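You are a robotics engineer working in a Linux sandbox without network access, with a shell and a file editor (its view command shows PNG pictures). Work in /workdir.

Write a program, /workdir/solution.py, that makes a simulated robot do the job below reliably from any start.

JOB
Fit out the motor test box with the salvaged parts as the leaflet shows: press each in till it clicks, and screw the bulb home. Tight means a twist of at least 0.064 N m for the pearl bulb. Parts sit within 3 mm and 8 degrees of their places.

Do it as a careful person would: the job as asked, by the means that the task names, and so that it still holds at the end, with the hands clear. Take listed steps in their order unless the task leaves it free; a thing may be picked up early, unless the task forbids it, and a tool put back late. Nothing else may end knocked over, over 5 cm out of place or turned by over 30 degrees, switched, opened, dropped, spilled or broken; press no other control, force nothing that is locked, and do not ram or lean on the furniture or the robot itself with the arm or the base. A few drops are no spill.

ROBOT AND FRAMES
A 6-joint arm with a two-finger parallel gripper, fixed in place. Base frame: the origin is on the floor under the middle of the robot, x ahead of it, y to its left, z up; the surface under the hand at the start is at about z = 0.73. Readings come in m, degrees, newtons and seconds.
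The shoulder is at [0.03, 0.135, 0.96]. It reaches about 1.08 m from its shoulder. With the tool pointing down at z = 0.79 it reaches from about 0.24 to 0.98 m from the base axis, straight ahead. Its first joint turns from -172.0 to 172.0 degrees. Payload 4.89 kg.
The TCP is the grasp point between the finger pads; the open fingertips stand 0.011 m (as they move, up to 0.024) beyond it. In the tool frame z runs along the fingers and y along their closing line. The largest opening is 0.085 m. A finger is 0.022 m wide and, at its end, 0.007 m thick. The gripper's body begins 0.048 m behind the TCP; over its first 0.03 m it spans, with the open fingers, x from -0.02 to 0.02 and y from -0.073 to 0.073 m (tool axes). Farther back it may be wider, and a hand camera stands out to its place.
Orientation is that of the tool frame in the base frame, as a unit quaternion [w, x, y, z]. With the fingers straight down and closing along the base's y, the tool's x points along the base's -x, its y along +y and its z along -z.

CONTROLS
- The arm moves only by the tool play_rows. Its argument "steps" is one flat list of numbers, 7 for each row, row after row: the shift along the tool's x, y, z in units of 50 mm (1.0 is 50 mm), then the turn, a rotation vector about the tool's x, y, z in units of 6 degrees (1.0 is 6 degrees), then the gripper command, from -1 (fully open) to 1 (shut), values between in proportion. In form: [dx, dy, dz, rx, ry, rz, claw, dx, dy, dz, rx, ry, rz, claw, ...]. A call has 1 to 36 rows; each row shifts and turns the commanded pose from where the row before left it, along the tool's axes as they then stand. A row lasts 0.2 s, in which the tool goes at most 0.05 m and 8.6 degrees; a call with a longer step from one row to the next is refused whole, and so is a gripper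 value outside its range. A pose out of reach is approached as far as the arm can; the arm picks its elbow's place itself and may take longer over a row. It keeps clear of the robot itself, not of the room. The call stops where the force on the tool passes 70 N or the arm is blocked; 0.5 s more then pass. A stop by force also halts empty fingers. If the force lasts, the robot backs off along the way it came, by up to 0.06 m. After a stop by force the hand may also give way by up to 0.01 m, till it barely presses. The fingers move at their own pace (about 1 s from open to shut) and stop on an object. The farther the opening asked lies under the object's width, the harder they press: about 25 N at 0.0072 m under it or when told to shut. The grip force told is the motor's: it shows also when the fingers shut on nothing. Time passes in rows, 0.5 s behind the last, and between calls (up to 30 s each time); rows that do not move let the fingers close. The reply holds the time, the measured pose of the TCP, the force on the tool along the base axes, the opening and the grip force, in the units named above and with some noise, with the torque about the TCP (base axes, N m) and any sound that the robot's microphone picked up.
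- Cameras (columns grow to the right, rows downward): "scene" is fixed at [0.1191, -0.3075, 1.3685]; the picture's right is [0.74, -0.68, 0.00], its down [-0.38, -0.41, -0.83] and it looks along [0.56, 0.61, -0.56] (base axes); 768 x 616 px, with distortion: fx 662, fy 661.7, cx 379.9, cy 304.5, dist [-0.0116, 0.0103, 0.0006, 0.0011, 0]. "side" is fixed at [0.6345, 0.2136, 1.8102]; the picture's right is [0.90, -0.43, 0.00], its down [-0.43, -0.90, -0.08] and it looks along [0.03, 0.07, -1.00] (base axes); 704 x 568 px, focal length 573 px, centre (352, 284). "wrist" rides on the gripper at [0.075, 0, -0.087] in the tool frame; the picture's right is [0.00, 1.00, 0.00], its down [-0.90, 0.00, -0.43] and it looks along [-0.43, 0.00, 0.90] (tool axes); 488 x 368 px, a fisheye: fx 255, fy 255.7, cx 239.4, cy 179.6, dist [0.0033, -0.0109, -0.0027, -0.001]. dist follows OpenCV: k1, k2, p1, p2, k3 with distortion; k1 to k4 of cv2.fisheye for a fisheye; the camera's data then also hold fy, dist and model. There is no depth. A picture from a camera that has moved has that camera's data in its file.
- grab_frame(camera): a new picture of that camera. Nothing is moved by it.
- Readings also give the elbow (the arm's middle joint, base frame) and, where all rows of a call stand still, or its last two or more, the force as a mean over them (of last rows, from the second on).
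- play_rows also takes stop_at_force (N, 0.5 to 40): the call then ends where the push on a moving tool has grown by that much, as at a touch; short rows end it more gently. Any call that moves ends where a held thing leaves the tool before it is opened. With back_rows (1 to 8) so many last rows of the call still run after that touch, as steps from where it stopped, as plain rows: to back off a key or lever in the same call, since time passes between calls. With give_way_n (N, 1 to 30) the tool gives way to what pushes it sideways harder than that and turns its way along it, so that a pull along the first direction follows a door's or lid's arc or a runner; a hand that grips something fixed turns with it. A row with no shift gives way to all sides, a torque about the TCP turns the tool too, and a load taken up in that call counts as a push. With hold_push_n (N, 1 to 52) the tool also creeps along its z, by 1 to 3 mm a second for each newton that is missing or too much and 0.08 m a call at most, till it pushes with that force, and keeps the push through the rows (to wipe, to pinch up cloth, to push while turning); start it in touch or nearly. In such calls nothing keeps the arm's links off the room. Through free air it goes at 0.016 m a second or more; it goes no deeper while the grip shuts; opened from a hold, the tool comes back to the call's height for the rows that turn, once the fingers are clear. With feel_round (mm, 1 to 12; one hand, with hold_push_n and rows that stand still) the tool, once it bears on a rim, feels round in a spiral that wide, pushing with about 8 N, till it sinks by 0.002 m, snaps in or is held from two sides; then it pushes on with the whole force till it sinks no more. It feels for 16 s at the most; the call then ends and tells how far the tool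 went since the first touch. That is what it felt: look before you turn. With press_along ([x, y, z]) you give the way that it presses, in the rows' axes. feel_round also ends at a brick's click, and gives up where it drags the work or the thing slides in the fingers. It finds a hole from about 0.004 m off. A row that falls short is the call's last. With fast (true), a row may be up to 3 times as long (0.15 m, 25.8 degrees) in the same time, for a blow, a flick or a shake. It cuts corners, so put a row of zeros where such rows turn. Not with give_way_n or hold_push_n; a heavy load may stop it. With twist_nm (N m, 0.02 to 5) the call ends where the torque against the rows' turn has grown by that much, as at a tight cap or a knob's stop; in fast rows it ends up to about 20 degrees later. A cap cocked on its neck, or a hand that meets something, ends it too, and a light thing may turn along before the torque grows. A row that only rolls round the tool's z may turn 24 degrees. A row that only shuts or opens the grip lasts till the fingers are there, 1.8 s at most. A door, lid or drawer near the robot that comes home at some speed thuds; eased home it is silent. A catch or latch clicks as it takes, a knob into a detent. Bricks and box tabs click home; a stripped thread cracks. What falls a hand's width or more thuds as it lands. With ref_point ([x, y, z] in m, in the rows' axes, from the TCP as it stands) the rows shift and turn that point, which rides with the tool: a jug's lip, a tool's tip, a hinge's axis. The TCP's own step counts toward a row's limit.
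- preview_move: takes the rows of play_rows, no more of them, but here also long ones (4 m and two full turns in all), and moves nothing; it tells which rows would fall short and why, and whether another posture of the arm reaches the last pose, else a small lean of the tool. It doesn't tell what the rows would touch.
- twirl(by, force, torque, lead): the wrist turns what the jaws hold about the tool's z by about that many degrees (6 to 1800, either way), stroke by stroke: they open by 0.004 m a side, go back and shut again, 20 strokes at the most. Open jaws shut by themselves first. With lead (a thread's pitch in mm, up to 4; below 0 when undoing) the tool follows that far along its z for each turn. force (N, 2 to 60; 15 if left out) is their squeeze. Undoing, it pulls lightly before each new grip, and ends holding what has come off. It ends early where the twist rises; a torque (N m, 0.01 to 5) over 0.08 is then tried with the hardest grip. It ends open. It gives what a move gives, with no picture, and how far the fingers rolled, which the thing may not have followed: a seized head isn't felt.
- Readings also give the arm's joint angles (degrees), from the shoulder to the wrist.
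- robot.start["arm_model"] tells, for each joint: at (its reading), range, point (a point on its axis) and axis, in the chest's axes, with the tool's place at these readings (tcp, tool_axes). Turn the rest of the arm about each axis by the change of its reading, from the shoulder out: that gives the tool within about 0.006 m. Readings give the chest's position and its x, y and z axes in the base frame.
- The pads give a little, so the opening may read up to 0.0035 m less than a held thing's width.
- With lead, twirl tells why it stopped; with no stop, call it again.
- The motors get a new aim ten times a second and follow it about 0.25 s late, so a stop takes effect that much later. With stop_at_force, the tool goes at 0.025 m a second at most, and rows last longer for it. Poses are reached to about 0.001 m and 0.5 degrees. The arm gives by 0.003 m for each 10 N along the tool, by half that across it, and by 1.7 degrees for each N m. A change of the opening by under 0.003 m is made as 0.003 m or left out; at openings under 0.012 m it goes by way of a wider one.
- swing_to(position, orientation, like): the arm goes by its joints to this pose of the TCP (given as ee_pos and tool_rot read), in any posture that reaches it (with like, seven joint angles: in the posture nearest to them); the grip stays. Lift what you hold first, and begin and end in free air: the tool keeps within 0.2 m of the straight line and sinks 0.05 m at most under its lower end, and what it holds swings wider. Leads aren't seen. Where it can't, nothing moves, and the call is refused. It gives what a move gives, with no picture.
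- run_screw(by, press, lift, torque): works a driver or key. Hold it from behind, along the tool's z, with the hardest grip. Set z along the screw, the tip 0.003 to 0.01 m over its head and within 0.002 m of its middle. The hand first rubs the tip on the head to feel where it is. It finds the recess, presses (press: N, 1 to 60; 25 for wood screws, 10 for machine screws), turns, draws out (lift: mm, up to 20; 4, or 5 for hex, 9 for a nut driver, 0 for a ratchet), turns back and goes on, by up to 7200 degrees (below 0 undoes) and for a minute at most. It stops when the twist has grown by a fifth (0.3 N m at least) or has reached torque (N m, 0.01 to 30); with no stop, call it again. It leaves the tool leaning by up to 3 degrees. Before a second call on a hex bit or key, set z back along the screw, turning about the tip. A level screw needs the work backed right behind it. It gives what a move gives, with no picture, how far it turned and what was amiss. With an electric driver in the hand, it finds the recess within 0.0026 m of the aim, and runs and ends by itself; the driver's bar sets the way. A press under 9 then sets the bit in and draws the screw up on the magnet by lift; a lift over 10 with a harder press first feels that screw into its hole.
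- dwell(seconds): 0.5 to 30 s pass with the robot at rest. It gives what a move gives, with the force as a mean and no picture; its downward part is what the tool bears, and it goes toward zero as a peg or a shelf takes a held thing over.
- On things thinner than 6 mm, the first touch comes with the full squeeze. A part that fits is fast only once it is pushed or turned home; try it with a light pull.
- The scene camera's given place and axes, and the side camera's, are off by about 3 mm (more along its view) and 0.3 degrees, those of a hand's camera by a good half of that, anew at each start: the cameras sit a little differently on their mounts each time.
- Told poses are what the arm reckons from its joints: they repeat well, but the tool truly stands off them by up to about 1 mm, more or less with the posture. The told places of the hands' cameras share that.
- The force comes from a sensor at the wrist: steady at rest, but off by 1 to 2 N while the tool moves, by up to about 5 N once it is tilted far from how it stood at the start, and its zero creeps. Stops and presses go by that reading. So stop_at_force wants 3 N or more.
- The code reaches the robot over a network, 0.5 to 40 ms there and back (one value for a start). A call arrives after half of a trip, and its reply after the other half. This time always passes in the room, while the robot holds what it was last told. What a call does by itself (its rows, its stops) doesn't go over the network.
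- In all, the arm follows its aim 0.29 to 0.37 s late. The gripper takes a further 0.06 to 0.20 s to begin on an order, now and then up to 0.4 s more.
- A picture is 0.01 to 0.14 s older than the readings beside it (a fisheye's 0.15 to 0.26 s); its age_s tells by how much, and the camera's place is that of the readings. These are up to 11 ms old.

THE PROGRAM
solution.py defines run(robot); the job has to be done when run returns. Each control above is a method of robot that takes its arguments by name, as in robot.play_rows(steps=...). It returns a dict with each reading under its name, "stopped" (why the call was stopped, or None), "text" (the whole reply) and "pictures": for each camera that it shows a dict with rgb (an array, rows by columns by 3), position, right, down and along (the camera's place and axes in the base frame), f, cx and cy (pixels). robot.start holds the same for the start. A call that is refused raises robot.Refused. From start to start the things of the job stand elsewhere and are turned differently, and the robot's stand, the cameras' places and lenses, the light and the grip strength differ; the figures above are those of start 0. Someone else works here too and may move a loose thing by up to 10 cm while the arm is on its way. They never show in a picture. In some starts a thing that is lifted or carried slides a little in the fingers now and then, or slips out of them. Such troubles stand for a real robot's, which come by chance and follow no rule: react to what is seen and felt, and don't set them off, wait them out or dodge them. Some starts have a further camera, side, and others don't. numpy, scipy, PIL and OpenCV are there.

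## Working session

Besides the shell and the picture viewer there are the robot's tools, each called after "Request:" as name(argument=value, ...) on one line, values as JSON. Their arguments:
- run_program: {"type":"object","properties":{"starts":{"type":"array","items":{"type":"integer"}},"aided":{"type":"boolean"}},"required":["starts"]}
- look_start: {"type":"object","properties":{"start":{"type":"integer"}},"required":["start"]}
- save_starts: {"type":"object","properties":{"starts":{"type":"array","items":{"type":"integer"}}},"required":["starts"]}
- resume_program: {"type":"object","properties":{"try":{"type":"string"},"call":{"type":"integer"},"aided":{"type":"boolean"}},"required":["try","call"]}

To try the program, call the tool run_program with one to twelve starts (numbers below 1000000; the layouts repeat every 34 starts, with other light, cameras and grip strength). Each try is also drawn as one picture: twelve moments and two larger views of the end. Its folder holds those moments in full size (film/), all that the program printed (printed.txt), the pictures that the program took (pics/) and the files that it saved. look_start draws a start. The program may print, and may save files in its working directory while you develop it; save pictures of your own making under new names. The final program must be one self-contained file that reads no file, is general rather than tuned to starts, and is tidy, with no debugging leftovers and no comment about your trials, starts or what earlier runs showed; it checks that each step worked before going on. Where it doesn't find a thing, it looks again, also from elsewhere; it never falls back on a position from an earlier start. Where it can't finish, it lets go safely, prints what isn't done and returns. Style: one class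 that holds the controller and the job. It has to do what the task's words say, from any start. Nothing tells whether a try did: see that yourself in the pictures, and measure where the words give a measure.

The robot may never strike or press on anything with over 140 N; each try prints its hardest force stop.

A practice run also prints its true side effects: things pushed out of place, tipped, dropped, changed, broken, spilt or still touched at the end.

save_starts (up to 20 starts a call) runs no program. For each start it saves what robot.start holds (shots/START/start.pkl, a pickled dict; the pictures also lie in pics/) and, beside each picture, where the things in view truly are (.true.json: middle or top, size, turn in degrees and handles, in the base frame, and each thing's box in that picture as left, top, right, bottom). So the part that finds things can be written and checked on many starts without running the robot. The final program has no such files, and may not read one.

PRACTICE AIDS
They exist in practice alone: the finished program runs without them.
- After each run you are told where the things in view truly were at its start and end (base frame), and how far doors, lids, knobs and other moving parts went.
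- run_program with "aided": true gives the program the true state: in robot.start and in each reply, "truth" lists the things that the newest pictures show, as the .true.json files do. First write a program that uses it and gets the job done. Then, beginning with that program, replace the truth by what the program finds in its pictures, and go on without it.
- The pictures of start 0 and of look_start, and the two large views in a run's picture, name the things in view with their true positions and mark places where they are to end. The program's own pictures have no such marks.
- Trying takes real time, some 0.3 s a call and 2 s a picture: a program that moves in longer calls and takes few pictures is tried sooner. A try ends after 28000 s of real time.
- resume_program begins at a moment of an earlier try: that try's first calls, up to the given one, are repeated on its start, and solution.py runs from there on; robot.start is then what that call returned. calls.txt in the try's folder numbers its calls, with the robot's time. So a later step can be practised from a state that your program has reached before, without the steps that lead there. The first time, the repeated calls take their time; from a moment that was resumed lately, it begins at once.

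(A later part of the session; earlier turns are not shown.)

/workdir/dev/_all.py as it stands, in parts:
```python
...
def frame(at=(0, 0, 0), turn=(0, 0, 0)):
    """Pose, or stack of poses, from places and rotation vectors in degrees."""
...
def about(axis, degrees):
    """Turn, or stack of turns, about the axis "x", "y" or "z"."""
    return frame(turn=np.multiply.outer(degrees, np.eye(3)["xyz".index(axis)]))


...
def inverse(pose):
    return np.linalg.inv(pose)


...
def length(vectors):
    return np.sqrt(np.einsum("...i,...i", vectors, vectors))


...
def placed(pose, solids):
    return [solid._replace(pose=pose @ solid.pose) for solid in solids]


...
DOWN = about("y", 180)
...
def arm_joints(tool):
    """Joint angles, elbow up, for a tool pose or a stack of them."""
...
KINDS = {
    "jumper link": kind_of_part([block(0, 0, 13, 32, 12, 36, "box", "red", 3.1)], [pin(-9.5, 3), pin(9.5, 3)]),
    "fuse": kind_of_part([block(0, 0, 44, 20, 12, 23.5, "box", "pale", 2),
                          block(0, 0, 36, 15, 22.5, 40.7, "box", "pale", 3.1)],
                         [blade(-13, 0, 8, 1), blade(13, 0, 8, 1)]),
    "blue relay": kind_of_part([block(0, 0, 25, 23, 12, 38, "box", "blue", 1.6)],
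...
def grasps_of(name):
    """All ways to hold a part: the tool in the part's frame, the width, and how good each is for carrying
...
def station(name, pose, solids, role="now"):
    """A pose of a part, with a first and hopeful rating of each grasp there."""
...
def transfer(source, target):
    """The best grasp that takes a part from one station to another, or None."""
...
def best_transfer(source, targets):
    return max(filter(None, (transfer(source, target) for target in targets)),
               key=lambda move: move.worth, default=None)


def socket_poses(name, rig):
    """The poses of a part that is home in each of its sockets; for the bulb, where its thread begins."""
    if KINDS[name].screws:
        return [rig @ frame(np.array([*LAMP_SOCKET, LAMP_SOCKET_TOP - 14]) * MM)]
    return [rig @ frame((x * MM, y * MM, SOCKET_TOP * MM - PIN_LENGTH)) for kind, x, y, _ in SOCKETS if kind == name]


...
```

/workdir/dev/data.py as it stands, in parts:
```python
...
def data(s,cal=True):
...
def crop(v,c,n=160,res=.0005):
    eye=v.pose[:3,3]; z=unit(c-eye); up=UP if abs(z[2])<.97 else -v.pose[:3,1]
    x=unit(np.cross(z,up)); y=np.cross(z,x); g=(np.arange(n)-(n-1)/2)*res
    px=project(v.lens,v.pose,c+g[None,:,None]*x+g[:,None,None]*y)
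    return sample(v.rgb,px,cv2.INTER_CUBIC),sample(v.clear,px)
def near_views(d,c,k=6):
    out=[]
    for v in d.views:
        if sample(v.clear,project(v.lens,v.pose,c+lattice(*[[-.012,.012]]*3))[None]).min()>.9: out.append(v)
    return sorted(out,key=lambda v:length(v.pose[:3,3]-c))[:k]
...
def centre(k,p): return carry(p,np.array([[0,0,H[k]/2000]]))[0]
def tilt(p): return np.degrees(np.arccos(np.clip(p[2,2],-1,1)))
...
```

```bash
cd /workdir && cat src/40_parts.py
```

```text
# ---------------------------------------------------------------- colours

# Mean and spread of the tones log(red / green), log(green / blue) and log(green).
COLOURS = {
    "wood": ((0.37, 0.51, 4.80), (0.05, 0.05, 0.40)),
    "table": ((0.33, 0.33, 4.55), (0.04, 0.05, 0.30)),
    "pale": ((0.16, 0.19, 5.00), (0.07, 0.06, 0.40)),
    "dark": ((0.28, 0.25, 3.80), (0.09, 0.10, 0.32)),
    "red": ((1.20, 0.43, 3.80), (0.16, 0.16, 0.45)),
    "green": ((-0.42, 0.70, 4.40), (0.18, 0.15, 0.45)),
    "blue": ((-0.10, -0.27, 4.20), (0.11, 0.10, 0.45)),
    "yellow": ((0.38, 1.40, 4.80), (0.08, 0.20, 0.40)),
    "brass": ((0.42, 0.85, 4.40), (0.10, 0.15, 0.55)),
}
WOOD, TABLE, PALE = range(3)


def tones_of(rgb):
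    return np.log(np.maximum(rgb, 0) + np.float32(8)) @ np.float32([[1, 0, 0], [-1, 1, 1], [0, -1, 0]])


def colours_met(solids, origin, rays):
    """Depth and number of the colour of what each ray meets."""
    depth, index = cast(solids, origin, rays)
    return depth, np.array([list(COLOURS).index(solid.colour) for solid in solids] + [TABLE])[index]


def white_balance(view, solids):
    """How the tones of board and table differ in this picture from their usual ones."""
    depth, met = colours_met(solids, view.pose[:3, 3], fisheye_rays(view.lens)[::6, ::6] @ view.pose[:3, :3].T)
    plain = (met < PALE) & (depth < 0.5) & (view.clear[::6, ::6] > 0)
    if plain.sum() < 100:
        return np.zeros(3, np.float32)
    usual = np.float32([COLOURS["wood"][0], COLOURS["table"][0]])[met[plain]]
    return np.median(tones_of(view.rgb[::6, ::6][plain]) - usual, 0)


def evidence_of(tones, expected, colours, bridge):
    """For each colour: how much better, from -1 to 1, it explains each pixel than what is expected there.

    Print and stripes up to the given number of pixels wide are bridged.
    """
    unlike = np.stack([length((tones - np.float32(mean)) / np.float32(spread)) for mean, spread in COLOURS.values()])
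    usual = np.take_along_axis(unlike, expected[None], 0)[0]
    unlike[TABLE] += 3 * (expected == WOOD)
    maps = {}
    for colour in colours:
        own = list(COLOURS).index(colour)
        other = np.minimum(usual, np.delete(unlike, own, 0).min(0) + 0.7)
        kernel = cv2.getStructuringElement(cv2.MORPH_ELLIPSE, (1 if colour == "brass" else bridge,) * 2)
        maps[colour] = cv2.morphologyEx(np.clip((other - unlike[own]) / 1.5, -1, 1), cv2.MORPH_CLOSE, kernel)
    return maps


# ---------------------------------------------------------------- finding the parts

GOOD_FIT, POOR_FIT = 0.38, 0.18
VOTE_STEP = 0.007
PATCH_STEP, PATCH_SIZE = 0.0005, 220


def colour_votes(views, rig, solids):
    """Points that fill the space over the table, and for each colour how well the views agree on it there."""
    axes = [np.arange(*span, VOTE_STEP) for span in ((-0.35, 0.33), (-0.58, 0.58), (0.006, 0.11))]
    points = carry(rig, lattice(*axes)).reshape(len(axes[0]), -1, 3)
    colours = {kind.colour for kind in KINDS.values()}
    votes, count = dict.fromkeys(colours, 0), 1.5
    for view in views:
        eye = view.pose[:3, 3]
        depth, met = colours_met(solids, eye, fisheye_rays(view.lens)[::2, ::2] @ view.pose[:3, :3].T)
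        maps = evidence_of(tones_of(blur(view.rgb, 1)[::2, ::2]) - view.balance, met, colours, 5)
        pixels, far = project(view.lens, view.pose, points) / 2, length(points - eye)
        weight = ((sample(np.minimum(depth, 0.6) * view.clear[::2, ::2], pixels, cv2.INTER_NEAREST) > far)
                  * np.minimum(0.25 / far, 1) ** 2)
        count = count + weight
        for colour in colours:
            alike = grow(met >= PALE if colour == "dark" else met == list(COLOURS).index(colour), 2)
            votes[colour] = votes[colour] + weight * sample(np.minimum(maps[colour], ~alike), pixels)
    shape = [len(axis) for axis in axes]
    free = np.abs(gaps(points, solids, 0.07) - 0.034) < 0.031
    return points.reshape(*shape, 3), {colour: np.maximum(free * vote / count, 0).reshape(shape)
                                       for colour, vote in votes.items()}


def blobs(points, votes, size):
    """Middles of the strongest clusters of votes."""
    votes, found = votes.copy(), []
    for _ in range(6):
        smooth = uniform_filter(votes, 3)
        if smooth.max() < 0.02:
            break
        middle = points[np.unravel_index(smooth.argmax(), smooth.shape)]
        some = votes > 0
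        for _ in range(4):
            middle = np.average(points[some], 0, votes[some] * (length(points[some] - middle) < size) + 1e-12)
        found.append((middle, smooth.max()))
        votes[some] *= length(points[some] - middle) > size * 1.1
    return found


def cut_patch(view, middle, solids, colours):
    """The picture round a point as a camera aimed straight at that point would show it."""
    eye = view.pose[:3, 3]
    along = unit(middle - eye)
    right = unit(np.cross(view.pose[:3, 1], along))
    pose = frame(eye)
    pose[:3, :3] = np.column_stack([right, np.cross(along, right), along])
    steps = (np.arange(PATCH_SIZE) - (PATCH_SIZE - 1) / 2) * PATCH_STEP
    plane = middle + steps[:, None] * right + steps[:, None, None] * pose[:3, 1]
    pixels = project(view.lens, view.pose, plane)
    rgb = sample(view.rgb.astype(np.float32), pixels, cv2.INTER_CUBIC)
    depth, met = (array.repeat(2, 0).repeat(2, 1) for array in
                  colours_met(solids, eye, unit(plane[::2, ::2] + plane[1::2, 1::2] - 2 * eye)))
    depth = np.minimum(depth, 2) * (sample(view.clear, pixels) > 0.99)
    return SimpleNamespace(pose=pose, into=inverse(pose), far=length(middle - eye), rgb=blur(rgb, 0.7),
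                           depth=cv2.erode(depth.astype(np.float32), np.ones((5, 5))), clear=depth > 0,
                           evidence={colour: values * (depth > 0) for colour, values in
                                     evidence_of(tones_of(blur(rgb, 1)) - view.balance, met, colours, 13).items()})


def patch_pixels(patch, points):
    """Pixels of points that are given in the patch's own frame."""
    return points[..., :2] / points[..., 2:] * (patch.far / PATCH_STEP) + (PATCH_SIZE - 1) / 2


@lru_cache(maxsize=None)
def rounded_points(half, form, rounding):
    around, up = np.radians(lattice(np.arange(7.5, 360, 15), np.arange(-82.5, 90, 15))).T
    ways = np.column_stack([np.cos(around) * np.cos(up), np.sin(around) * np.cos(up), np.sin(up)])
    core = np.sign(ways) if form == "box" else np.column_stack([unit(ways[:, :2]), np.sign(ways[:, 2])])
    return core * (np.array(half) - rounding) + ways * rounding


def hull_points(solid):
    """Points whose convex hull is the solid with its rounded edges."""
    return carry(solid.pose, rounded_points(tuple(solid.half), solid.form, solid.rounding))


def all_turns(kind):
    """Orientations about twenty degrees apart; those that look the same are left out."""
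    spins = about("z", [0] if kind.round else np.arange(0, 180, 22.5))
    return np.vstack([about("z", around) @ about("y", tilt) @ spins for tilt in np.arange(0, 181, 22.5)
                      for around in np.linspace(0, 360, int(17 * np.sin(np.radians(tilt))) + 1, endpoint=False)])


def rough_poses(kind, patches, middle):
    """The best few different poses by the overlap of the body's outline with its colour."""
    turns = all_turns(kind) @ frame(-kind.middle)
    shifts = lattice(*[np.arange(-3, 4) * 0.003] * 3)
    cell = 5
    cells = lattice(*[np.arange(PATCH_SIZE // cell) * cell] * 2)[:, ::-1]
    total = 0
    for patch in patches:
        shapes = np.zeros((len(turns), PATCH_SIZE // cell, PATCH_SIZE // cell), np.uint8)
        for solid in kind.body:
            points = hull_points(solid._replace(half=solid.half - 0.001))[::5]
            pixels = patch_pixels(patch, carry(patch.into @ frame(middle) @ turns, points))
            for shape, cloud in zip(shapes, np.int32(pixels * 16 / cell)):
                cv2.fillConvexPoly(shape, cv2.convexHull(cloud), 1, shift=4)
        evidence = np.maximum(patch.evidence[kind.colour], -1.0 * (patch.depth > patch.far - 0.01))
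        moved = sample(blur(evidence, 2), cells + (shifts @ patch.pose[:3, :2] / PATCH_STEP)[:, None])
        total = total + np.float32(shapes.reshape(len(turns), -1)) @ moved.T
    scores, poses = total.max(1), frame(middle + shifts[total.argmax(1)]) @ turns
    chosen = []
    for _ in range(5):
        chosen.append(poses[scores.argmax()])
        scores[np.minimum(*[angle_between(poses, chosen[-1] @ about("z", spin)) for spin in (0, 180)]) < 40] = -np.inf
    return chosen


def outline(patch, solids, spacing):
    """Visible points on the solids' outlines, in the patch's frame, their outward normals in the picture,
    the numbers of their solids and whether a solid of the same colour lies behind them."""
    solids, rows = placed(patch.into, solids), []
    for number, solid in enumerate(solids):
        points = hull_points(solid)
        pixels = patch_pixels(patch, points)
        ring = cv2.convexHull(np.float32(pixels), returnPoints=False)[:, 0]
        ring = np.append(ring, ring[0])
        sides = np.diff(pixels[ring], axis=0)
        run = np.append(0, np.cumsum(length(sides)))
        places = np.arange(0.5, run[-1], spacing / PATCH_STEP)
        side = np.searchsorted(run, places) - 1
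        share = ((places - run[side]) / (run[side + 1] - run[side]))[:, None]
        rows.append((points[ring[side]] * (1 - share) + points[ring[side + 1]] * share,
                     unit(sides[side])[:, ::-1] * (1, -1), np.full(len(side), number)))
    points, normals, numbers = map(np.concatenate, zip(*rows))
    shown, inner = np.ones(len(points), bool), np.zeros(len(points), bool)
    for number, solid in enumerate(solids if len(solids) > 1 else []):
        depth = np.where(numbers == number, np.inf, ray_depth(solid, np.zeros(3), unit(points)))
        shown &= depth > length(points)
        inner |= np.isfinite(depth) & np.array([other.colour == solid.colour for other in solids])[numbers]
    return points[shown], normals[shown], numbers[shown], inner[shown]


def find_outline(patch, solids, reach):
    """Search the picture across the outline: its points and normals, how far off it was found and how surely."""
    points, normals, numbers, inner = outline(patch, solids, 0.0015)
    steps = np.arange(-round(reach / PATCH_STEP) - 2, round(reach / PATCH_STEP) + 3)
    lines = patch_pixels(patch, points)[:, None] + steps[:, None] * normals[:, None]
    seen = sample(patch.depth, lines, cv2.INTER_NEAREST) > length(points)[:, None] - 0.006
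    evidence = np.zeros(seen.shape)
    for number in np.unique(numbers):
        evidence[numbers == number] = sample(patch.evidence[solids[number].colour], lines[numbers == number])
    evidence = np.maximum(evidence, -1.0 * seen) * ~inner[:, None]
    rgb = sample(patch.rgb, lines)
    change = length(rgb[:, 2:] - rgb[:, :-2]) / (rgb.mean((1, 2))[:, None] + 20) * patch.far / 0.12
    fit = (0.5 * (np.cumsum(evidence, 1) - evidence / 2)[:, 1:-1]
           + np.log1p((change * (seen[:, 2:] & seen[:, :-2]) / 0.08) ** 2) - 1.5 * (steps[1:-1] / steps[-2]) ** 2)
    place, top = peaks(fit)
    chance = np.exp(fit - fit.max(1)[:, None])
    spread = (chance * (np.arange(fit.shape[1]) - place[:, None]) ** 2).sum(1) / chance.sum(1)
    sure = (top >= fit.max(1)) * seen[:, len(steps) // 2] * np.clip(change[np.arange(len(fit)), np.int32(place + 0.5)] / 0.15, 0, 1) ** 2
    return points, normals, (place + steps[1]) * PATCH_STEP, sure / (1 + spread / (2 + reach / MM)), seen[:, len(steps) // 2]


def refine(kind, solids, pose, patches, reaches, prior=None):
    """Move the pose until the solids' outlines lie on the edges in the pictures.

    Each picture may be a little off by itself. Returns the pose, these offsets and the share of the outline found.
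    """
    offsets = np.zeros((len(patches), 2))
    for reach in reaches:
        middle = carry(pose, kind.middle[None])[0]
        rows, errors, weights, count = [], [], [], 0
        for number, patch in enumerate(patches):
            seen_at = shifted(pose, patch.pose[:3, :2] @ offsets[number])
            points, normals, error, sure, seen = find_outline(patch, placed(seen_at, solids), reach * MM)
            way = np.column_stack([normals, -(normals * points[:, :2]).sum(1) / points[:, 2]])
            way = way * (patch.far / points[:, 2:]) @ patch.pose[:3, :3].T
            row = np.zeros((len(way), 6 + offsets.size))
            row[:, :3], row[:, 3:6] = way, np.radians(np.cross(carry(patch.pose, points) - middle, way)) / MM
            row[:, 6 + 2 * number:8 + 2 * number] = normals
            rows.append(row)
            errors.append(error / MM)
            weights.append(sure * min(0.15 / patch.far, 1) ** 2)
            count += seen.sum() * min(0.15 / patch.far, 1) ** 2
        rows, errors, weights = map(np.concatenate, (rows, errors, weights))
        stiffness = np.r_[[0.3] * 3, [0.02] * 3, [25.0] * offsets.size]
        pull = np.r_[np.zeros(6), -offsets.ravel() / MM]
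        step = np.zeros(len(pull))
        for scale in (0.6, 0.35, 0.25):
            robust = weights / (1 + ((errors - rows @ step) / (scale * reach)) ** 2)
            step = np.linalg.solve(rows.T @ (rows * robust[:, None]) + np.diag(stiffness),
                                   rows.T @ (robust * errors) + stiffness * pull)
        pose = frame(middle + step[:3] * MM, step[3:6]) @ shifted(pose, -middle)
        offsets = offsets + step[6:].reshape(-1, 2) * MM
    found = (weights * np.exp(-((errors - rows @ step) / 0.6) ** 2)).sum()
    return SimpleNamespace(pose=pose, offsets=offsets, found=found, quality=found / (count + 10))


def detail_support(patch, kind, pose):
    """How much the picture speaks for, or against, the pins and marks that the pose would show."""
    solids = placed(pose, kind.body + kind.pins + kind.marks)
    points, normals, numbers, inner = outline(patch, solids, 0.001)
    pixels = patch_pixels(patch, points)
    seen = (numbers >= len(kind.body)) & (sample(patch.depth, pixels[None], cv2.INTER_NEAREST)[0] > length(points) - 0.003)
    if not seen.any():
        return 0.0
    pixels, normals, numbers, inner = pixels[seen], normals[seen], numbers[seen], inner[seen]
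    tangents = normals[:, ::-1] * (1, -1)
    rgb = sample(patch.rgb, pixels + np.stack([normals, -normals, tangents, -tangents]))
    across, along = length(rgb[::2] - rgb[1::2]) / (rgb.mean((0, 2)) + 20) * patch.far / 0.12
    edge = (across ** 2 - along ** 2) / (across ** 2 + along ** 2 + 0.2 ** 2)
    colour = np.zeros(len(pixels))
    for number in np.unique(numbers):
        inside, outside = sample(patch.evidence[solids[number].colour], pixels + np.stack([-1.5 * normals, 2.5 * normals]))
        colour += (inside - outside) * (numbers == number)
    return (edge + (0.3 * colour - 0.35) * ~inner).sum() * min(0.15 / patch.far, 1) ** 2


@lru_cache(maxsize=None)
def label_picture(rating):
    """The print on a relay, as it reads from the robot's side of the box."""
    picture = np.zeros((48, 48), np.float32)
    for word, (left, right), (top, bottom) in (("RELAY", (4, 44), (9, 19)), (rating, (4, 25), (27, 42)),
                                               ("A", (30, 44), (27, 42))):
        sheet = cv2.putText(np.zeros((100, 300), np.uint8), word, (20, 80), cv2.FONT_HERSHEY_SIMPLEX, 2, 255, 8)
        x, y, wide, high = cv2.boundingRect(sheet)
        picture[top:bottom, left:right] = cv2.resize(sheet[y:y + high, x:x + wide], (right - left, bottom - top),
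                                                     interpolation=cv2.INTER_AREA)
    return blur(picture, 1.3)


def label_support(patch, kind, pose):
    """How much the picture speaks for, or against, the label that the pose would show."""
    rating, half = kind.label
    steps = -(np.arange(48) - 23.5) * half / 20
    points = carry(patch.into @ pose, lattice(steps, steps, [kind.points[:, 2].max()])).reshape(48, 48, 3)
    facing = -unit(points[24, 24]) @ (patch.into @ pose)[:3, 2]
    pixels = patch_pixels(patch, points)
    seen = sample(patch.depth, pixels, cv2.INTER_NEAREST) > length(points) - 0.003
    if facing < 0.25 or seen.mean() < 0.4:
        return 0.0
    shade = np.log(sample(patch.rgb, pixels)[seen].mean(1) + 8)
    match = np.cov(shade, label_picture(rating)[seen])
    match = match[0, 1] / np.sqrt((match[0, 0] + 0.05 ** 2) * match[1, 1])
    return (match - 0.3) * seen.mean() * min(facing * 0.25 / patch.far, 1)


def tilt_of(pose):
    return np.degrees(np.arccos(np.clip(pose[..., 2, 2], -1, 1)))


def difference(kind, poses, pose):
    """Angle between orientations, not counting turns that leave the part as it was."""
    if kind.screws:
        return tilt_of(inverse(pose) @ poses)
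    return np.min([angle_between(poses, pose @ about("z", spin)) for spin in (0, 0 if kind.label else 180)], 0)


def unrest(kind, pose, solids):
    """How far a part in this pose would hover over, or sink into, the things round it."""
    points = carry(pose, kind.points)
    whole = [solid for solid in solids if solid.half.max() > 0.03]
    gap = gaps(points, solids)
    sunk = min(gaps(points, whole).min(), gap[kind.points[:, 2] > (0.025 if kind.screws else 0.0119)].min())
    return max(gap.min() - 0.002, 0) + max(-sunk - 0.002, 0)


def patches_round(kind, views, middle, solids, most=6):
    """Patches of the pictures that show a place best, and from the most different sides."""
    points = middle + lattice(*[(-0.008, 0.008)] * 3)
    eyes = np.array([view.pose[:3, 3] for view in views])
    shown = [sample(view.clear, project(view.lens, view.pose, points)[None]).mean() for view in views]
    worth = shown * share_in_sight(points, eyes, solids) * np.minimum(0.15 / length(eyes - middle), 1) ** 2
    patches = []
    while len(patches) < most and worth.max() > 0.03:
        best = worth.argmax()
        patches.append(cut_patch(views[best], middle, solids, {solid.colour for solid in kind.bulk + kind.marks}))
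        worth *= np.minimum(0.3 + length(unit(eyes - middle) - unit(eyes[best] - middle)), 1)
        worth[best] = 0
    return patches


def twins(kind, pose):
    """The poses in which the body has nearly the same outline."""
    if kind.label:
        turns = frame(turn=Rotation.create_group("O").as_rotvec(degrees=True))
    elif kind.screws:
        turns = frame(turn=-turn_of(pose)) @ all_turns(kind)
    else:
        turns = about("x", [0, 180][:3 - len(kind.body)])
    return pose @ kind.body[0].pose @ turns @ inverse(kind.body[0].pose)


def merit(kind, fit, pose, patches):
    """How well a fitted pose, or a twin of it, explains the pictures."""
    total = fit.found
    for patch, offset in zip(patches, fit.offsets):
        seen_at = shifted(pose, patch.pose[:3, :2] @ offset)
        total += detail_support(patch, kind, seen_at) + (100 * label_support(patch, kind, seen_at) if kind.label else 0)
    return total


def locate(kind, views, middle, solids, guess=None):
    """A part's pose near a place, the quality of the fit and its lead over the next best pose; or None."""
    patches = patches_round(kind, views, middle, solids)
    if len(patches) < 2:
        return None
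    starts = rough_poses(kind, patches[:4], middle) + ([] if guess is None else [guess])
    best = max((refine(kind, kind.body, pose, patches, (5, 4, 3, 2, 2, 1.5)) for pose in starts),
               key=lambda fit: fit.found)
    poses = np.vstack([twins(kind, best.pose), [best.pose]])
    misfit = np.array([unrest(kind, pose, solids) for pose in poses])
    fits = [refine(kind, kind.body, pose, patches, (2.5, 2, 1.5, 1.5)) for pose in poses[misfit < misfit.min() + 0.004]]
    spins = about("z", np.arange(0, 180, 5) if kind.round and not kind.screws else [0])
    choices = [(fit, pose) for fit in fits for pose in fit.pose @ spins]
    poses = np.array([pose for _, pose in choices])
    merits = (np.array([merit(kind, fit, pose, patches) for fit, pose in choices])
              - np.repeat([10 * unrest(kind, fit.pose, solids) / MM for fit in fits], len(spins)))
    best = refine(kind, kind.bulk, poses[merits.argmax()], patches, (1.5, 1, 1))
    if tilt_of(best.pose) < (10 if kind.screws else 3):
        middle = carry(best.pose, kind.middle[None])[0]
        best.pose = frame(middle, np.degrees(np.cross(best.pose[:3, 2], UP))) @ shifted(best.pose, -middle)
    rivals = np.where(difference(kind, poses, best.pose) > 14, merits, merits.max() - 100)
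    best.lead, best.rival = merits.max() - rivals.max(), poses[rivals.argmax()]
    return best


def survey(names, views, rig, solids):
    """Find as many of the named parts as the views show beside the known solids: (name, fit) for each."""
    points, votes = colour_votes(views, rig, solids)
    found = []
    for name in sorted(names, key=lambda name: (KINDS[name].colour in ("pale", "dark"), -KINDS[name].middle[2])):
        kind, fits = KINDS[name], []
        for middle, _ in blobs(points, votes[kind.colour], 0.028):
            fits += filter(None, [locate(kind, views, middle, solids)])
            if fits and fits[-1].quality > GOOD_FIT:
                break
        best = max(fits, key=lambda fit: fit.quality, default=None)
        if best and best.quality > POOR_FIT:
            found.append((name, best))
            solids = solids + placed(best.pose, kind.body)
            votes[kind.colour] *= gaps(points, solids[-len(kind.body):]) > 0.007
    return found
```

```bash
cd /workdir && cat src/60_grasps.py dev/t20.py dev/data.py dev/load.py dev/h_collect.py build.py
```

```text
# ---------------------------------------------------------------- grasps

HOVER = 0.04
LEAST_GAP = 0.001
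FINGER_PLAY = 0.006


def rounded_skin(solid, spacing):
    """Points spread over a solid's surface, with its edges rounded off."""
    points = skin(solid._replace(pose=frame()), spacing)
    core = np.clip(points, solid.rounding - solid.half, solid.half - solid.rounding)
    if solid.form != "box":
        core[:, :2] = unit(points[:, :2]) * np.minimum(length(points[:, :2]), solid.half[0] - solid.rounding)[:, None]
    return carry(solid.pose, core + unit(points - core) * solid.rounding)


def pad_contacts(points, tips):
    """For pads that come along y with their tips at the given (x, z): the y at which each one stops, and
    the middle and the radius of the patch that it touches."""
    points = points[points[:, 1] > points[:, 1].max() - 0.0045]
    aside, beyond = np.abs(points[:, 0] - tips[:, :1]), points[:, 2] - tips[:, 1:]
    stop = np.where((aside < PAD_WIDTH / 2 + 0.002) & (beyond < 0.002), points[:, 1], 0).max(1)
    touch = ((aside < PAD_WIDTH / 2 - 0.001) & (beyond < -0.001) & (beyond > -PAD_LENGTH)
             & (points[:, 1] > stop[:, None] - 0.0003))
    count = touch.sum(1) + 1e-9
    middle = touch @ points / count[:, None]
    spread = np.sqrt(np.abs(touch @ length(points) ** 2 / count - length(middle) ** 2))
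    return stop, middle, spread * (count > 5)


@lru_cache(maxsize=None)
def grasps_of(name):
    """All ways to hold a part: the tool in the part's frame, the width, and how good each is for carrying
    and for pressing the part in."""
    kind, rows = KINDS[name], []
    surface = np.vstack([rounded_skin(solid, 0.0013) for solid in kind.bulk])
    tips = lattice(np.arange(-15, 16, 2.5), np.arange(-6, 23, 2)) * MM
    sides = [(frame(), about("z", np.arange(0, 360, 15 if kind.round else 180)))]
    if not kind.round:
        sides.append((about("z", 90), about("z", [0, 180])))
    if not kind.screws:
        sides += [(about("x", way), about("z", [0])) for way in (-90, 90)]
    for (side, copies), lean in product(sides, np.arange(-180, 180, 7.5)):
        centred = frame(kind.middle) @ side @ DOWN @ about("y", lean)
        points = carry(inverse(centred), surface)
        (left, left_at, left_spread), (right, right_at, right_spread) = (
            pad_contacts(points * (1, way, 1), tips) for way in (1, -1))
        width, spread = left + right, np.minimum(left_spread, right_spread)
        contact = (left_at + right_at * (1, -1, 1)) / 2
        held_at = carry(centred, contact)
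        carrying = (np.tanh(spread / 0.005) - 8 * length(contact[:, ::2] - tips + (0, 0.012))
                    - 8 * length(held_at - kind.middle) - 0.3 * abs(centred[2, 1]))
        pressing = carrying + 50 * spread - 50 * length(held_at[:, :2]) - 8 * held_at[:, 2]
        tools = centred @ frame(np.column_stack([tips[:, 0], (left - right) / 2, tips[:, 1] - tip_reach(width)]))
        good = ((spread > 0.002) & (length((left_at - right_at)[:, ::2]) < 0.002)
                & (tips[:, 1] - points[:, 2].min() < 0.05))
        rows += [(copy @ tools[good], width[good], carrying[good], pressing[good]) for copy in copies]
    tools, width, carrying, pressing = map(np.concatenate, zip(*rows))
    return SimpleNamespace(tools=tools, width=np.round(width, 3), carrying=carrying, pressing=pressing)


def above(tools, height):
    """The poses moved upwards, but at right angles to the closing line, so that the fingers slide off a part."""
    closing = tools[..., :3, 1]
    return shifted(tools, height * unit(UP - closing * closing[..., 2:]))


def tightness(gap):
    return np.where(gap > LEAST_GAP, 0.8 * np.exp(-np.abs(gap) / 0.0015), np.inf)


def station(name, pose, solids, role="now"):
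    """A pose of a part, with a first and hopeful rating of each grasp there."""
    grasps = grasps_of(name)
    lean = np.degrees(np.arccos(np.clip(-grasps.tools[:, :3, 2] @ pose[2, :3], -1, 1)))
    gap, stretch = np.zeros((2, len(lean)))
    some = np.flatnonzero((lean < 66) & (np.abs(grasps.tools[:, :3, 1] @ pose[2, :3]) < 0.75))
    tools = pose @ grasps.tools[some]
    stretch[some] = np.maximum(1 - np.degrees(arm_joints(tools)[:, 2]) / 32, 0)
    gap[some] = reachable(tools) * 0.008
    for pieces, margin in ((slice(0, 2), 0), (slice(-3, None), 0.003)):
        for width in np.unique(grasps.width[gap > LEAST_GAP]):
            some = (gap > LEAST_GAP) & (grasps.width == width)
            corners = np.vstack([skin(solid, 1) for solid in hand_solids(round(width / MM))[pieces]])
            gap[some] = np.minimum(gap[some], gaps(carry(pose @ grasps.tools[some], corners), solids, 0.012).min(1) - margin)
    cost = 0.1 * lean / 45 + 0.1 * (lean / 45) ** 4 + 0.6 * stretch
    return SimpleNamespace(name=name, pose=pose, solids=solids, role=role, cost=np.float32(cost),
                           ease=np.float32(-cost - tightness(gap)), checked=gap <= LEAST_GAP)


def check_grasps(place, numbers):
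    """Rate some grasps at a station in full: hand and arm, shut and open, and on the way in and out."""
    grasps = grasps_of(place.name)
    numbers = numbers[~place.checked[numbers]]
    place.checked[numbers] = True
    for width in np.unique(grasps.width[numbers]):
        for play, height in ((FINGER_PLAY, 0), (0, 0), (FINGER_PLAY, 0.015), (FINGER_PLAY, HOVER)):
            some = numbers[(grasps.width[numbers] == width) & np.isfinite(place.ease[numbers])]
            if len(some):
                tools = above(place.pose @ grasps.tools[some], height)
                gap = clearance(tools, width + play, place.solids, limit=0.008) * reachable(tools)
                place.ease[some] = np.minimum(place.ease[some], -place.cost[some] - tightness(gap))


def transfer(source, target):
    """The best grasp that takes a part from one station to another, or None."""
    grasps = grasps_of(source.name)
    while True:
        worth = (grasps.pressing if target.role == "socket" else grasps.carrying) + source.ease + target.ease
        best = worth.argmax()
        if not np.isfinite(worth[best]):
            return None
        if source.checked[best] and target.checked[best]:
            return SimpleNamespace(worth=worth[best], grasp=grasps.tools[best], width=grasps.width[best], target=target)
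        numbers = np.flatnonzero(np.isfinite(worth) & ~(source.checked & target.checked))
        numbers = numbers[np.argsort(-worth[numbers])[:40]]
        check_grasps(source, numbers)
        check_grasps(target, numbers[np.isfinite(source.ease[numbers])])


def best_transfer(source, targets):
    return max(filter(None, (transfer(source, target) for target in targets)),
               key=lambda move: move.worth, default=None)


def socket_poses(name, rig):
    """The poses of a part that is home in each of its sockets; for the bulb, where its thread begins."""
    if KINDS[name].screws:
        return [rig @ frame(np.array([*LAMP_SOCKET, LAMP_SOCKET_TOP - 14]) * MM)]
    return [rig @ frame((x * MM, y * MM, SOCKET_TOP * MM - PIN_LENGTH)) for kind, x, y, _ in SOCKETS if kind == name]


def holder_poses(name, rig):
    """The poses of a part that stands in each of its holders on the board."""
    foot = 12 if KINDS[name].screws else 14
    return [rig @ frame(np.array([x, y, foot]) * MM, (0, 0, turn)) for kind, x, y, _, _, turn in HOLDERS if kind == name]


def resting_poses(kind):
    """The ways in which a part rests firmly on a flat top."""
    if kind.round:
        turns = about("x", 90 - 14 * kind.screws) @ about("z", [0] if kind.screws else np.arange(0, 360, 60))
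    elif kind.label:
        turns = np.vstack([[frame()], about("x", 90) @ about("z", [0, 90, 180, 270])])
    else:
        turns = about("x", [-98, 98]) if len(kind.body) > 1 else about("y", [-90, 90])
    poses = turns @ frame(-kind.middle)
    return shifted(poses, -np.outer(carry(poses, kind.points)[..., 2].min(1), UP))


def free_spots(rig, solids):
    """A few roomy places on the table round the board."""
    spots = carry(rig, np.vstack([lattice([-0.225], np.arange(-0.36, 0.37, 0.06), [0]),
                                  lattice(np.arange(-0.14, 0.1, 0.06), [-0.4, 0.4], [0])]))
    room = gaps(spots + 0.02 * UP, [solid for solid in solids if solid.half.max() < 0.3], 0.14)
    worth = np.where(room > 0.05, room - 0.4 * np.abs(length(spots - SHOULDER) - 0.66), -np.inf)
    chosen = []
    while len(chosen) < 3 and np.isfinite(worth.max()):
        chosen.append(spots[worth.argmax()])
        worth[length(spots - chosen[-1]) < 0.15] = -np.inf
    return chosen


def stands(name, rig, solids):
    """Stations where a part can be put down for a new grip, the most useful first."""
    kind = KINDS[name]
    poses = [pose @ about("z", spin) for pose in holder_poses(name, rig) for spin in range(0, 360, 45 if kind.screws else 180)]
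    if kind.round and not kind.screws:
        poses = [*holder_poses("black relay", rig)[0] @ about("z", np.arange(0, 360, 30))] + poses
    loose = [solid for solid in solids if solid.colour != "wood"]
    for pose in poses:
        if gaps(carry(shifted(pose, np.outer((0, 0.02, 0.04), UP)), kind.points), loose).min() > 0.002:
            yield station(name, pose, solids, "holder")
    for spot, rest, spin in product(free_spots(rig, solids), resting_poses(kind), range(0, 360, 45)):
        yield station(name, frame(spot, (0, 0, spin)) @ rest, solids, "table")


def plan_move(name, pose, sockets, rig, solids):
    """The next move of a part: into a socket, or to a stand from which it gets there better; or None."""
    kind = KINDS[name]
    source = station(name, pose, solids)
    if transfer(source, source) is None:
        return None
    spins = range(0, 360, 360 if kind.label else 45 if kind.screws else 180)
    goals = [station(name, socket @ about("z", spin), solids, "socket") for socket in sockets for spin in spins]
    best = best_transfer(source, goals)
    enough = 0.0 if kind.screws else 0.2
    for stand in stands(name, rig, solids):
        if best and best.worth > enough:
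            break
        enough -= 0.01
        move = transfer(source, stand)
        if move and length(stand.pose[:3, 3] - pose[:3, 3]) > 0.01:
            onward = best_transfer(stand, goals)
            move.worth = min(move.worth + 0.3, onward.worth) - 0.25 if onward else move.worth - 3
            best = move if best is None or move.worth > best.worth else best
    return best


from data import *
from multiprocessing import Pool
R0=pickle.load(open('dev/fit2.pkl','rb'))
def one(s):
    d=data(s); rs=[dict(r) for r in R0 if r['s']==s]; line=''; t0=time.time()
    for name in KINDS:
        todo=[r for r in rs if r['kind']==name]; socks=socket_poses(name,d.rig)
        for r in todo:
            line+=' '+name[:3]
            for step in range(3):
                sol=d.fixed+[x for o in rs if o is not r for x in placed(o['pose'],KINDS[o['kind']].bulk)]
                m=plan_move(name,r['pose'],socks,d.rig,sol)
                if m is None: line+='!NONE'; r['pose']=socks.pop(0); break
                a,b=180-tilt(r['pose']@m.grasp),180-tilt(m.target.pose@m.grasp); r['pose']=m.target.pose
                line+=('' if m.target.role=='socket' else '>'+m.target.role.upper())+'%d'%(m.worth*10)+('(%d,%d)'%(a,b) if len(sys.argv)>1 else '')
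                if m.target.role=='socket': socks=[p for p in socks if length(p[:3,3]-r['pose'][:3,3])>.01]; break
                line+='>'
    return '%d %.0fs'%(s,time.time()-t0)+line
if __name__=='__main__':
    for n in KINDS:
        t0=time.time(); g=grasps_of(n); print(n,len(g.tools),np.unique(g.width),g.carrying.max().round(2),g.pressing.max().round(2),'%.1f'%(time.time()-t0))
    print('\n'.join(Pool(2).map(one,list(map(int,sys.argv[1:])) or range(34),1)))
from load import *
NAME={'porcelain fuse':'fuse','red jumper link':'jumper link','green pilot light':'pilot light','pearl bulb':'bulb'}
def data(s,cal=True):
    d=pickle.load(open(sorted(glob.glob(f'/workdir/runs/0[01][0189]_start{s}/data.pkl'))[0],'rb'))
    d['views']=[SimpleNamespace(rgb=v['rgb'],lens=Lens(*v['lens']),tool=v['tool'],pose=v['pose'],clear=d['clear']) for v in d['views']]
    for k in('truth','end'):
        d[k+'_all']=d[k]
        d[k]=[dict(t,kind=NAME.get(t['name'],t['name'])) for t in d[k] if t['size'][0]<.1 and 'screw' not in t['name']]
    if cal:
        d['rig'],d['mount']=pickle.load(open('/workdir/dev/calib.pkl','rb'))[s]
        d['fixed']=placed(d['rig'],GROUND_SOLIDS+HOLDER_SOLIDS+SOCKET_SOLIDS)+placed(d['leaflet'],LEAFLET_SOLIDS)
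        for v in d['views']:
            v.pose=v.tool@d['mount']
            if hasattr(S,'white_balance'): v.balance=white_balance(v,d['fixed'])
    return SimpleNamespace(**d)
def crop(v,c,n=160,res=.0005):
    eye=v.pose[:3,3]; z=unit(c-eye); up=UP if abs(z[2])<.97 else -v.pose[:3,1]
    x=unit(np.cross(z,up)); y=np.cross(z,x); g=(np.arange(n)-(n-1)/2)*res
    px=project(v.lens,v.pose,c+g[None,:,None]*x+g[:,None,None]*y)
    return sample(v.rgb,px,cv2.INTER_CUBIC),sample(v.clear,px)
def near_views(d,c,k=6):
    out=[]
    for v in d.views:
        if sample(v.clear,project(v.lens,v.pose,c+lattice(*[[-.012,.012]]*3))[None]).min()>.9: out.append(v)
    return sorted(out,key=lambda v:length(v.pose[:3,3]-c))[:k]
H={'jumper link':36,'fuse':40.6,'blue relay':38,'black relay':40,'pilot light':46,'yellow capacitor':56,'grey capacitor':68,'bulb':71.5}
def centre(k,p): return carry(p,np.array([[0,0,H[k]/2000]]))[0]
def tilt(p): return np.degrees(np.arccos(np.clip(p[2,2],-1,1)))
def tyaw(p): return np.degrees(np.arctan2(-p[1,1],-p[0,1]))
def rigoff(d,s):
    b={t['name']:t for t in d.truth_all+d.end_all+truth0(s)}['motor test box']; return d.rig[:3,3]-(*b['centre'][:2],.73)
def show(patch,solids=(),ev=None,k=1.5,cut=35,off=(0,0)):
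    im=np.clip(patch.rgb,0,255).astype(np.uint8) if ev is None else np.dstack([np.uint8(patch.evidence[ev]*127+128)]*3)
    im=big(im,k)
    if len(solids):
        pts=outline(patch,placed(frame(patch.pose[:3,:2]@np.array(off,float)),solids),.0015)[0]
        for u in (patch_pixels(patch,pts)+.5)*k-.5:
            x,y=np.round(u).astype(int)
            if 0<=x<len(im) and 0<=y<len(im): im[y,x]=(255,255,0)
    c=int(cut*k); return im[c:len(im)-c,c:len(im)-c].copy()
def moved(d,t): return not any(e['kind']==t['kind'] and length(np.subtract(e['centre'],t['centre']))<.002 for e in d.end)
import glob,sys,os,pickle,json,time
sys.path.insert(0,'/workdir/dev')
_src=''.join(open(f).read() for f in sorted(glob.glob('/workdir/src/*.py')))
open('/workdir/dev/_all.py','w').write(_src)
import _all as S
from _all import *
from mont import mont
np.set_printoptions(precision=4,suppress=True,linewidth=200)
cv2.setNumThreads(1)
def start(s): return pickle.load(open(f'/workdir/shots/{s}/start.pkl','rb'))
def truth0(s):
    seen={}
    for c in ('scene','side','wrist'):
        for t in json.load(open(f'/workdir/shots/{s}/pics/000_{c}.true.json'))['things']: seen[(t['name'],tuple(t['centre']))]=t
    return list(seen.values())
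def wire(im,view,solids,col=(255,255,0),k=1,off=(0,0)):
    for s in solids:
        if s.form=='box':
            c=lattice(*[[-1,1]]*3); segs=[np.linspace(a,b,12) for i,a in enumerate(c) for b in c[:i] if np.abs(a-b).sum()==2]
        else:
            a=np.linspace(0,2*np.pi,30); segs=[np.c_[np.cos(a),np.sin(a),0*a+z] for z in ((-1,1) if s.form=='rod' else (0,))]
        for g in segs:
            uv=(project(view.lens,view.pose,carry(s.pose,g*s.half))-off+.5)*k-.5
            cv2.polylines(im,[np.round(uv*8).astype(np.int32)],False,col,1,cv2.LINE_AA,3)
def big(rgb,k): return cv2.resize(np.ascontiguousarray(rgb[...,::-1]),None,fx=k,fy=k,interpolation=cv2.INTER_CUBIC)
import pickle,time,traceback
cv2.setNumThreads(1)
KINDS={}
def run(robot):
    f=BoxFitter(robot); T=[t for t in robot.start['truth'] if t['size'][0]<.1]; t0=time.time(); marks=[]
    try:
        f.find_rig(); print(f.rig[:3,3],turn_of(f.rig),(inverse(CAMERA_MOUNT)@f.mount)[:3,3],turn_of(inverse(CAMERA_MOUNT)@f.mount))
        f.sweep(); marks.append(len(f.views))
        for i,t in enumerate(T):
            d=1000*(np.hypot(*t['size'][:2]) if t['tilt']==0 else np.linalg.norm(t['size']))
            KINDS[i]=SimpleNamespace(bulk=[block(0,0,d,d,0,(t['foot_top_z'][1]-.73)*1000,'rod')]); f.parts.append(SimpleNamespace(kind=i,pose=frame((*t['centre'][:2],.73)),t=t))
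        todo=list(f.parts)
        while todo:
            p=min(todo,key=lambda p:length(p.pose[:2,3]-f.tool[:2,3])); todo=[q for q in todo if q is not p]; c=np.array([p.t['centre']])
            for k in range(3):
                eyes=[]
                for v in f.views:
                    e=v.pose[:3,3]
                    if length(e-c[0])<.24 and sample(v.clear,project(v.lens,v.pose,c+lattice(*[[-.012,.012]]*3))[None]).min()>.9 and share_in_sight(c,e[None],f.obstacles(p))[0] and all(length(unit(e-c[0])-unit(o-c[0]))>.45 for o in eyes): eyes.append(e)
                if len(eyes)>=3: break
                f.look_at(c+lattice([-.01,.01],[-.01,.01],[0]),f.obstacles(p),eyes)
            if p.t['tilt']<45 and p.t['name'] in('grey capacitor','yellow capacitor','green pilot light') and abs(p.t['foot_top_z'][0]-.744)>.0005:
                z=p.t['foot_top_z'][0]; w=p.t['size'][0]*1000; eyes=[]
                pts=np.r_[c[0,:2],z+.004]+lattice([-.003,.003],[-.003,.003],[-.002,.002])
                for k in range(2):
                    v=f.look_at(pts,f.obstacles(p)+placed(frame((*c[0,:2],z)),[block(0,0,w,w,12,50,'rod')]),eyes)
                    if v is None: print('no low view',p.t['name']); break
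                    eyes.append(v.pose[:3,3])
        f.travel(raised(f.aim,.95,.02))
    except Exception: traceback.print_exc()
    pickle.dump(dict(views=[dict(rgb=v.rgb,lens=tuple(v.lens),tool=v.tool,pose=v.pose) for v in f.views],clear=f.views[-1].clear,rig=f.rig,leaflet=f.leaflet,mount=f.mount,truth=robot.start['truth'],end=robot.grab_frame(camera='scene')['truth'],marks=marks),open('data.pkl','wb'))
    print(len(f.views),'views',time.time()-t0,time.process_time()); print(' '*1500)
import glob,sys
s=''.join(open(f).read() for f in sorted(glob.glob('/workdir/src/*.py')))
for f in sys.argv[1:]: s+='\n\n'+open(f).read()
open('/workdir/solution.py','w').write(s); compile(s,'solution.py','exec'); print(len(s.splitlines()),'lines')
```

View /workdir/start0/pics/000_scene.png

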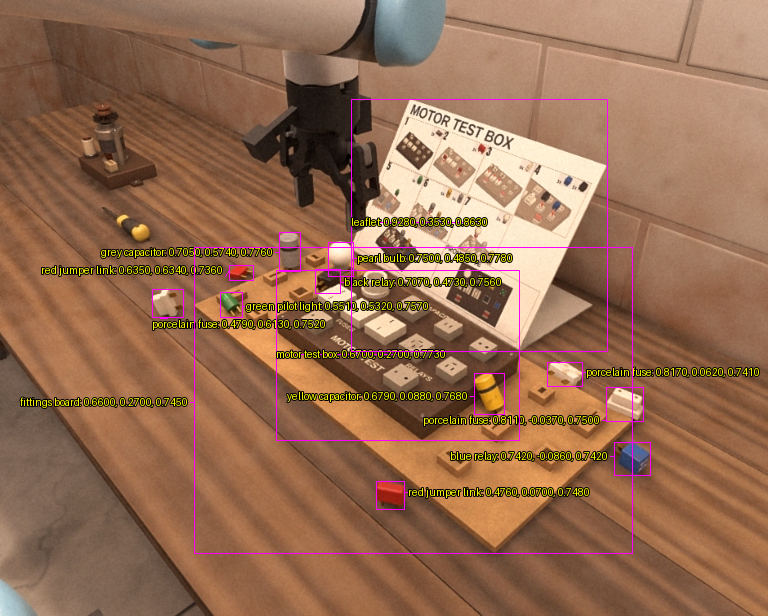

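```bash
cd /workdir && cat > dev/t21.py <<'EOF'
from data import *
from multiprocessing import Pool
R0=pickle.load(open('dev/fit2.pkl','rb'))
def one(s):
    d=data(s); rs=[dict(r) for r in R0 if r['s']==s]; line=''; t0=time.time()
    for name in KINDS:
        kind=KINDS[name]
        todo=[r for r in rs if r['kind']==name]; socks=socket_poses(name,d.rig)
        for r in todo:
            sol=d.fixed+[x for o in rs if o is not r for x in placed(o['pose'],KINDS[o['kind']].bulk)]
            src=station(name,r['pose'],sol); own=transfer(src,src); m=None
            if own:
                spins = range(0, 360, 360 if kind.label else 45 if kind.screws else 180)
                m=best_transfer(src,[station(name, socket @ about("z", spin), sol, "socket") for socket in socks for spin in spins])
            t=tilt(r['pose'])
            if m is None: line+=' %s@%d:%s'%(name[:3],t,'noDirect' if own else 'NOGRASP'); r['pose']=socks.pop(0); continue
            a,b=180-tilt(r['pose']@m.grasp),180-tilt(m.target.pose@m.grasp); r['pose']=m.target.pose
            if m.worth<.1: line+=' %s@%d:%.1f(%d,%d)'%(name[:3],t,m.worth,a,b)
            socks=[p for p in socks if length(p[:3,3]-r['pose'][:3,3])>.01]
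    return '%d %.0fs'%(s,time.time()-t0)+line
if __name__=='__main__':
    for n in KINDS:
        t0=time.time(); g=grasps_of(n); print(n,len(g.tools),np.unique(g.width),g.carrying.max().round(2),g.pressing.max().round(2),'%.1f'%(time.time()-t0))
    print('\n'.join(Pool(2).map(one,list(map(int,sys.argv[1:])) or range(34),1)))
EOF
export OMP_NUM_THREADS=1 OPENBLAS_NUM_THREADS=1; time python3 dev/t21.py
```

```text
jumper link 36108 [0.013 0.032 0.036] 0.93 1.24 0.5
fuse 32525 [0.015 0.02  0.036 0.041 0.044] 0.88 1.28 0.5
blue relay 44332 [0.023 0.025 0.038] 0.93 1.19 0.4
black relay 42420 [0.029 0.04 ] 0.94 1.22 0.7
pilot light 135288 [0.024] 0.71 0.8 0.3
yellow capacitor 188067 [0.026 0.056] 0.92 1.22 0.4
grey capacitor 172512 [0.034 0.068] 0.92 1.15 0.5
bulb 85056 [0.045] 0.49 0.23 0.1
0 7s jum@91:noDirect fus@98:noDirect fus@103:-0.1(50,52) bla@89:noDirect pil@62:0.1(40,22)
1 7s jum@91:noDirect fus@99:noDirect fus@98:noDirect fus@179:noDirect
2 6s jum@91:noDirect fus@98:-0.8(38,59) bla@90:noDirect
3 6s jum@89:noDirect fus@98:-1.0(38,59) fus@98:-1.0(38,59) fus@102:noDirect pil@89:-0.4(29,59) gre@90:-0.3(60,29)
4 6s jum@88:noDirect fus@179:noDirect fus@98:noDirect
5 7s fus@98:noDirect fus@98:noDirect blu@90:noDirect gre@89:-0.5(46,45)
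6 6s jum@91:-0.5(31,59) fus@98:-0.9(38,59) fus@97:noDirect fus@98:-0.9(53,45) blu@89:-0.5(44,45)
7 7s fus@92:noDirect fus@98:-0.9(38,59) fus@97:-0.9(45,52) blu@89:noDirect bla@89:noDirect pil@89:noDirect
8 7s fus@99:-0.9(54,45) gre@89:-1.5(44,59)
9 6s jum@90:NOGRASP jum@88:noDirect fus@64:-0.2(34,30) fus@60:-0.1(7,52) fus@102:-0.2(50,52)
10 6s fus@101:noDirect fus@97:noDirect fus@103:noDirect pil@89:noDirect
11 6s jum@90:noDirect fus@98:noDirect fus@103:noDirect pil@89:-0.4(44,45) gre@111:noDirect
12 7s jum@90:noDirect fus@103:noDirect fus@97:-1.1(37,59) gre@90:noDirect
13 7s jum@90:-0.4(45,45) fus@98:noDirect fus@97:noDirect fus@98:-1.1(38,59)
14 6s fus@51:-0.4(1,52)
15 7s fus@98:noDirect
16 8s jum@90:-0.5(45,45) fus@98:noDirect fus@62:0.0(40,22) fus@103:noDirect
17 7s fus@97:-0.9(52,45)
18 8s jum@91:-0.5(53,37) fus@98:-0.9(53,45) fus@98:noDirect blu@89:-0.3(36,52)
19 8s fus@103:-0.2(50,52) fus@60:noDirect
20 8s fus@97:noDirect fus@97:-0.8(37,59) gre@90:noDirect
21 8s fus@98:noDirect fus@179:noDirect yel@89:noDirect gre@90:noDirect
22 8s fus@102:-0.1(50,52) fus@103:-0.3(43,60)
23 4s fus@98:-1.0(45,52) fus@98:noDirect
24 7s jum@88:noDirect fus@98:noDirect fus@68:-0.5(8,59) yel@113:noDirect
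25 13s fus@88:noDirect fus@97:-0.8(37,59) fus@98:noDirect yel@90:noDirect
26 9s jum@91:noDirect fus@98:-0.9(38,59) pil@89:noDirect
27 9s jum@91:-0.5(46,45) fus@61:-0.2(1,59) fus@98:-0.9(38,59) fus@98:noDirect bla@89:NOGRASP
28 10s fus@103:-0.2(50,52) fus@179:noDirect blu@89:noDirect gre@90:-0.0(47,45)
29 7s fus@101:noDirect
30 8s fus@98:-0.9(46,52)
31 8s jum@90:noDirect fus@102:-0.2(50,52) fus@62:-0.0(39,22) blu@90:0.1(45,45) pil@89:-0.4(45,45)
32 7s jum@90:noDirect fus@98:noDirect fus@98:-1.0(53,45) gre@89:noDirect
33 8s fus@98:noDirect fus@60:0.1(45,15) fus@102:noDirect gre@90:noDirect
real	2m14.162s
user	4m7.851s
sys	0m6.832s
```

```bash
cd /workdir && cp src/60_grasps.py dev/old_60_grasps.txt && cat > dev/t22.py <<'EOF'
from data import *
R0=pickle.load(open('dev/fit2.pkl','rb'))
cal=pickle.load(open('/workdir/dev/calib.pkl','rb'))
print([ (s,int(np.degrees(arm_joints(cal[s][0]@frame((.062,.105,.16))@DOWN)[2]))) for s in range(34)])
ims=[]
for s,k in((9,'jumper link'),(27,'black relay')):
    d=data(s)
    for r in R0:
        if r['s']==s and r['kind']==k and tilt(r['pose'])>88.9:
            c=centre(k,r['pose']); print(s,k,(inverse(d.rig)@r['pose']).round(3))
            for v in near_views(d,c,4): ims.append(crop(v,c,300,.0006)[0][...,::-1])
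cv2.imwrite('pics/a.png',np.vstack([np.hstack(ims[i:i+4]) for i in range(0,len(ims),4)]))
EOF
python3 dev/t22.py
```

```text
[(0, 67), (1, 93), (2, 93), (3, 71), (4, 63), (5, 98), (6, 93), (7, 77), (8, 64), (9, 55), (10, 60), (11, 64), (12, 52), (13, 64), (14, 52), (15, 77), (16, 97), (17, 55), (18, 64), (19, 47), (20, 64), (21, 55), (22, 52), (23, 55), (24, 55), (25, 81), (26, 77), (27, 81), (28, 87), (29, 44), (30, 77), (31, 87), (32, 64), (33, 97)]
9 jumper link [[-0.838 -0.008  0.546  0.14 ]
 [-0.546 -0.001 -0.838  0.295]
 [ 0.007 -1.    -0.003  0.017]
 [ 0.     0.     0.     1.   ]]
27 black relay [[-0.001  0.216  0.976  0.01 ]
 [ 0.003 -0.976  0.216  0.177]
 [ 1.     0.004  0.001  0.027]
 [ 0.     0.     0.     1.   ]]
```

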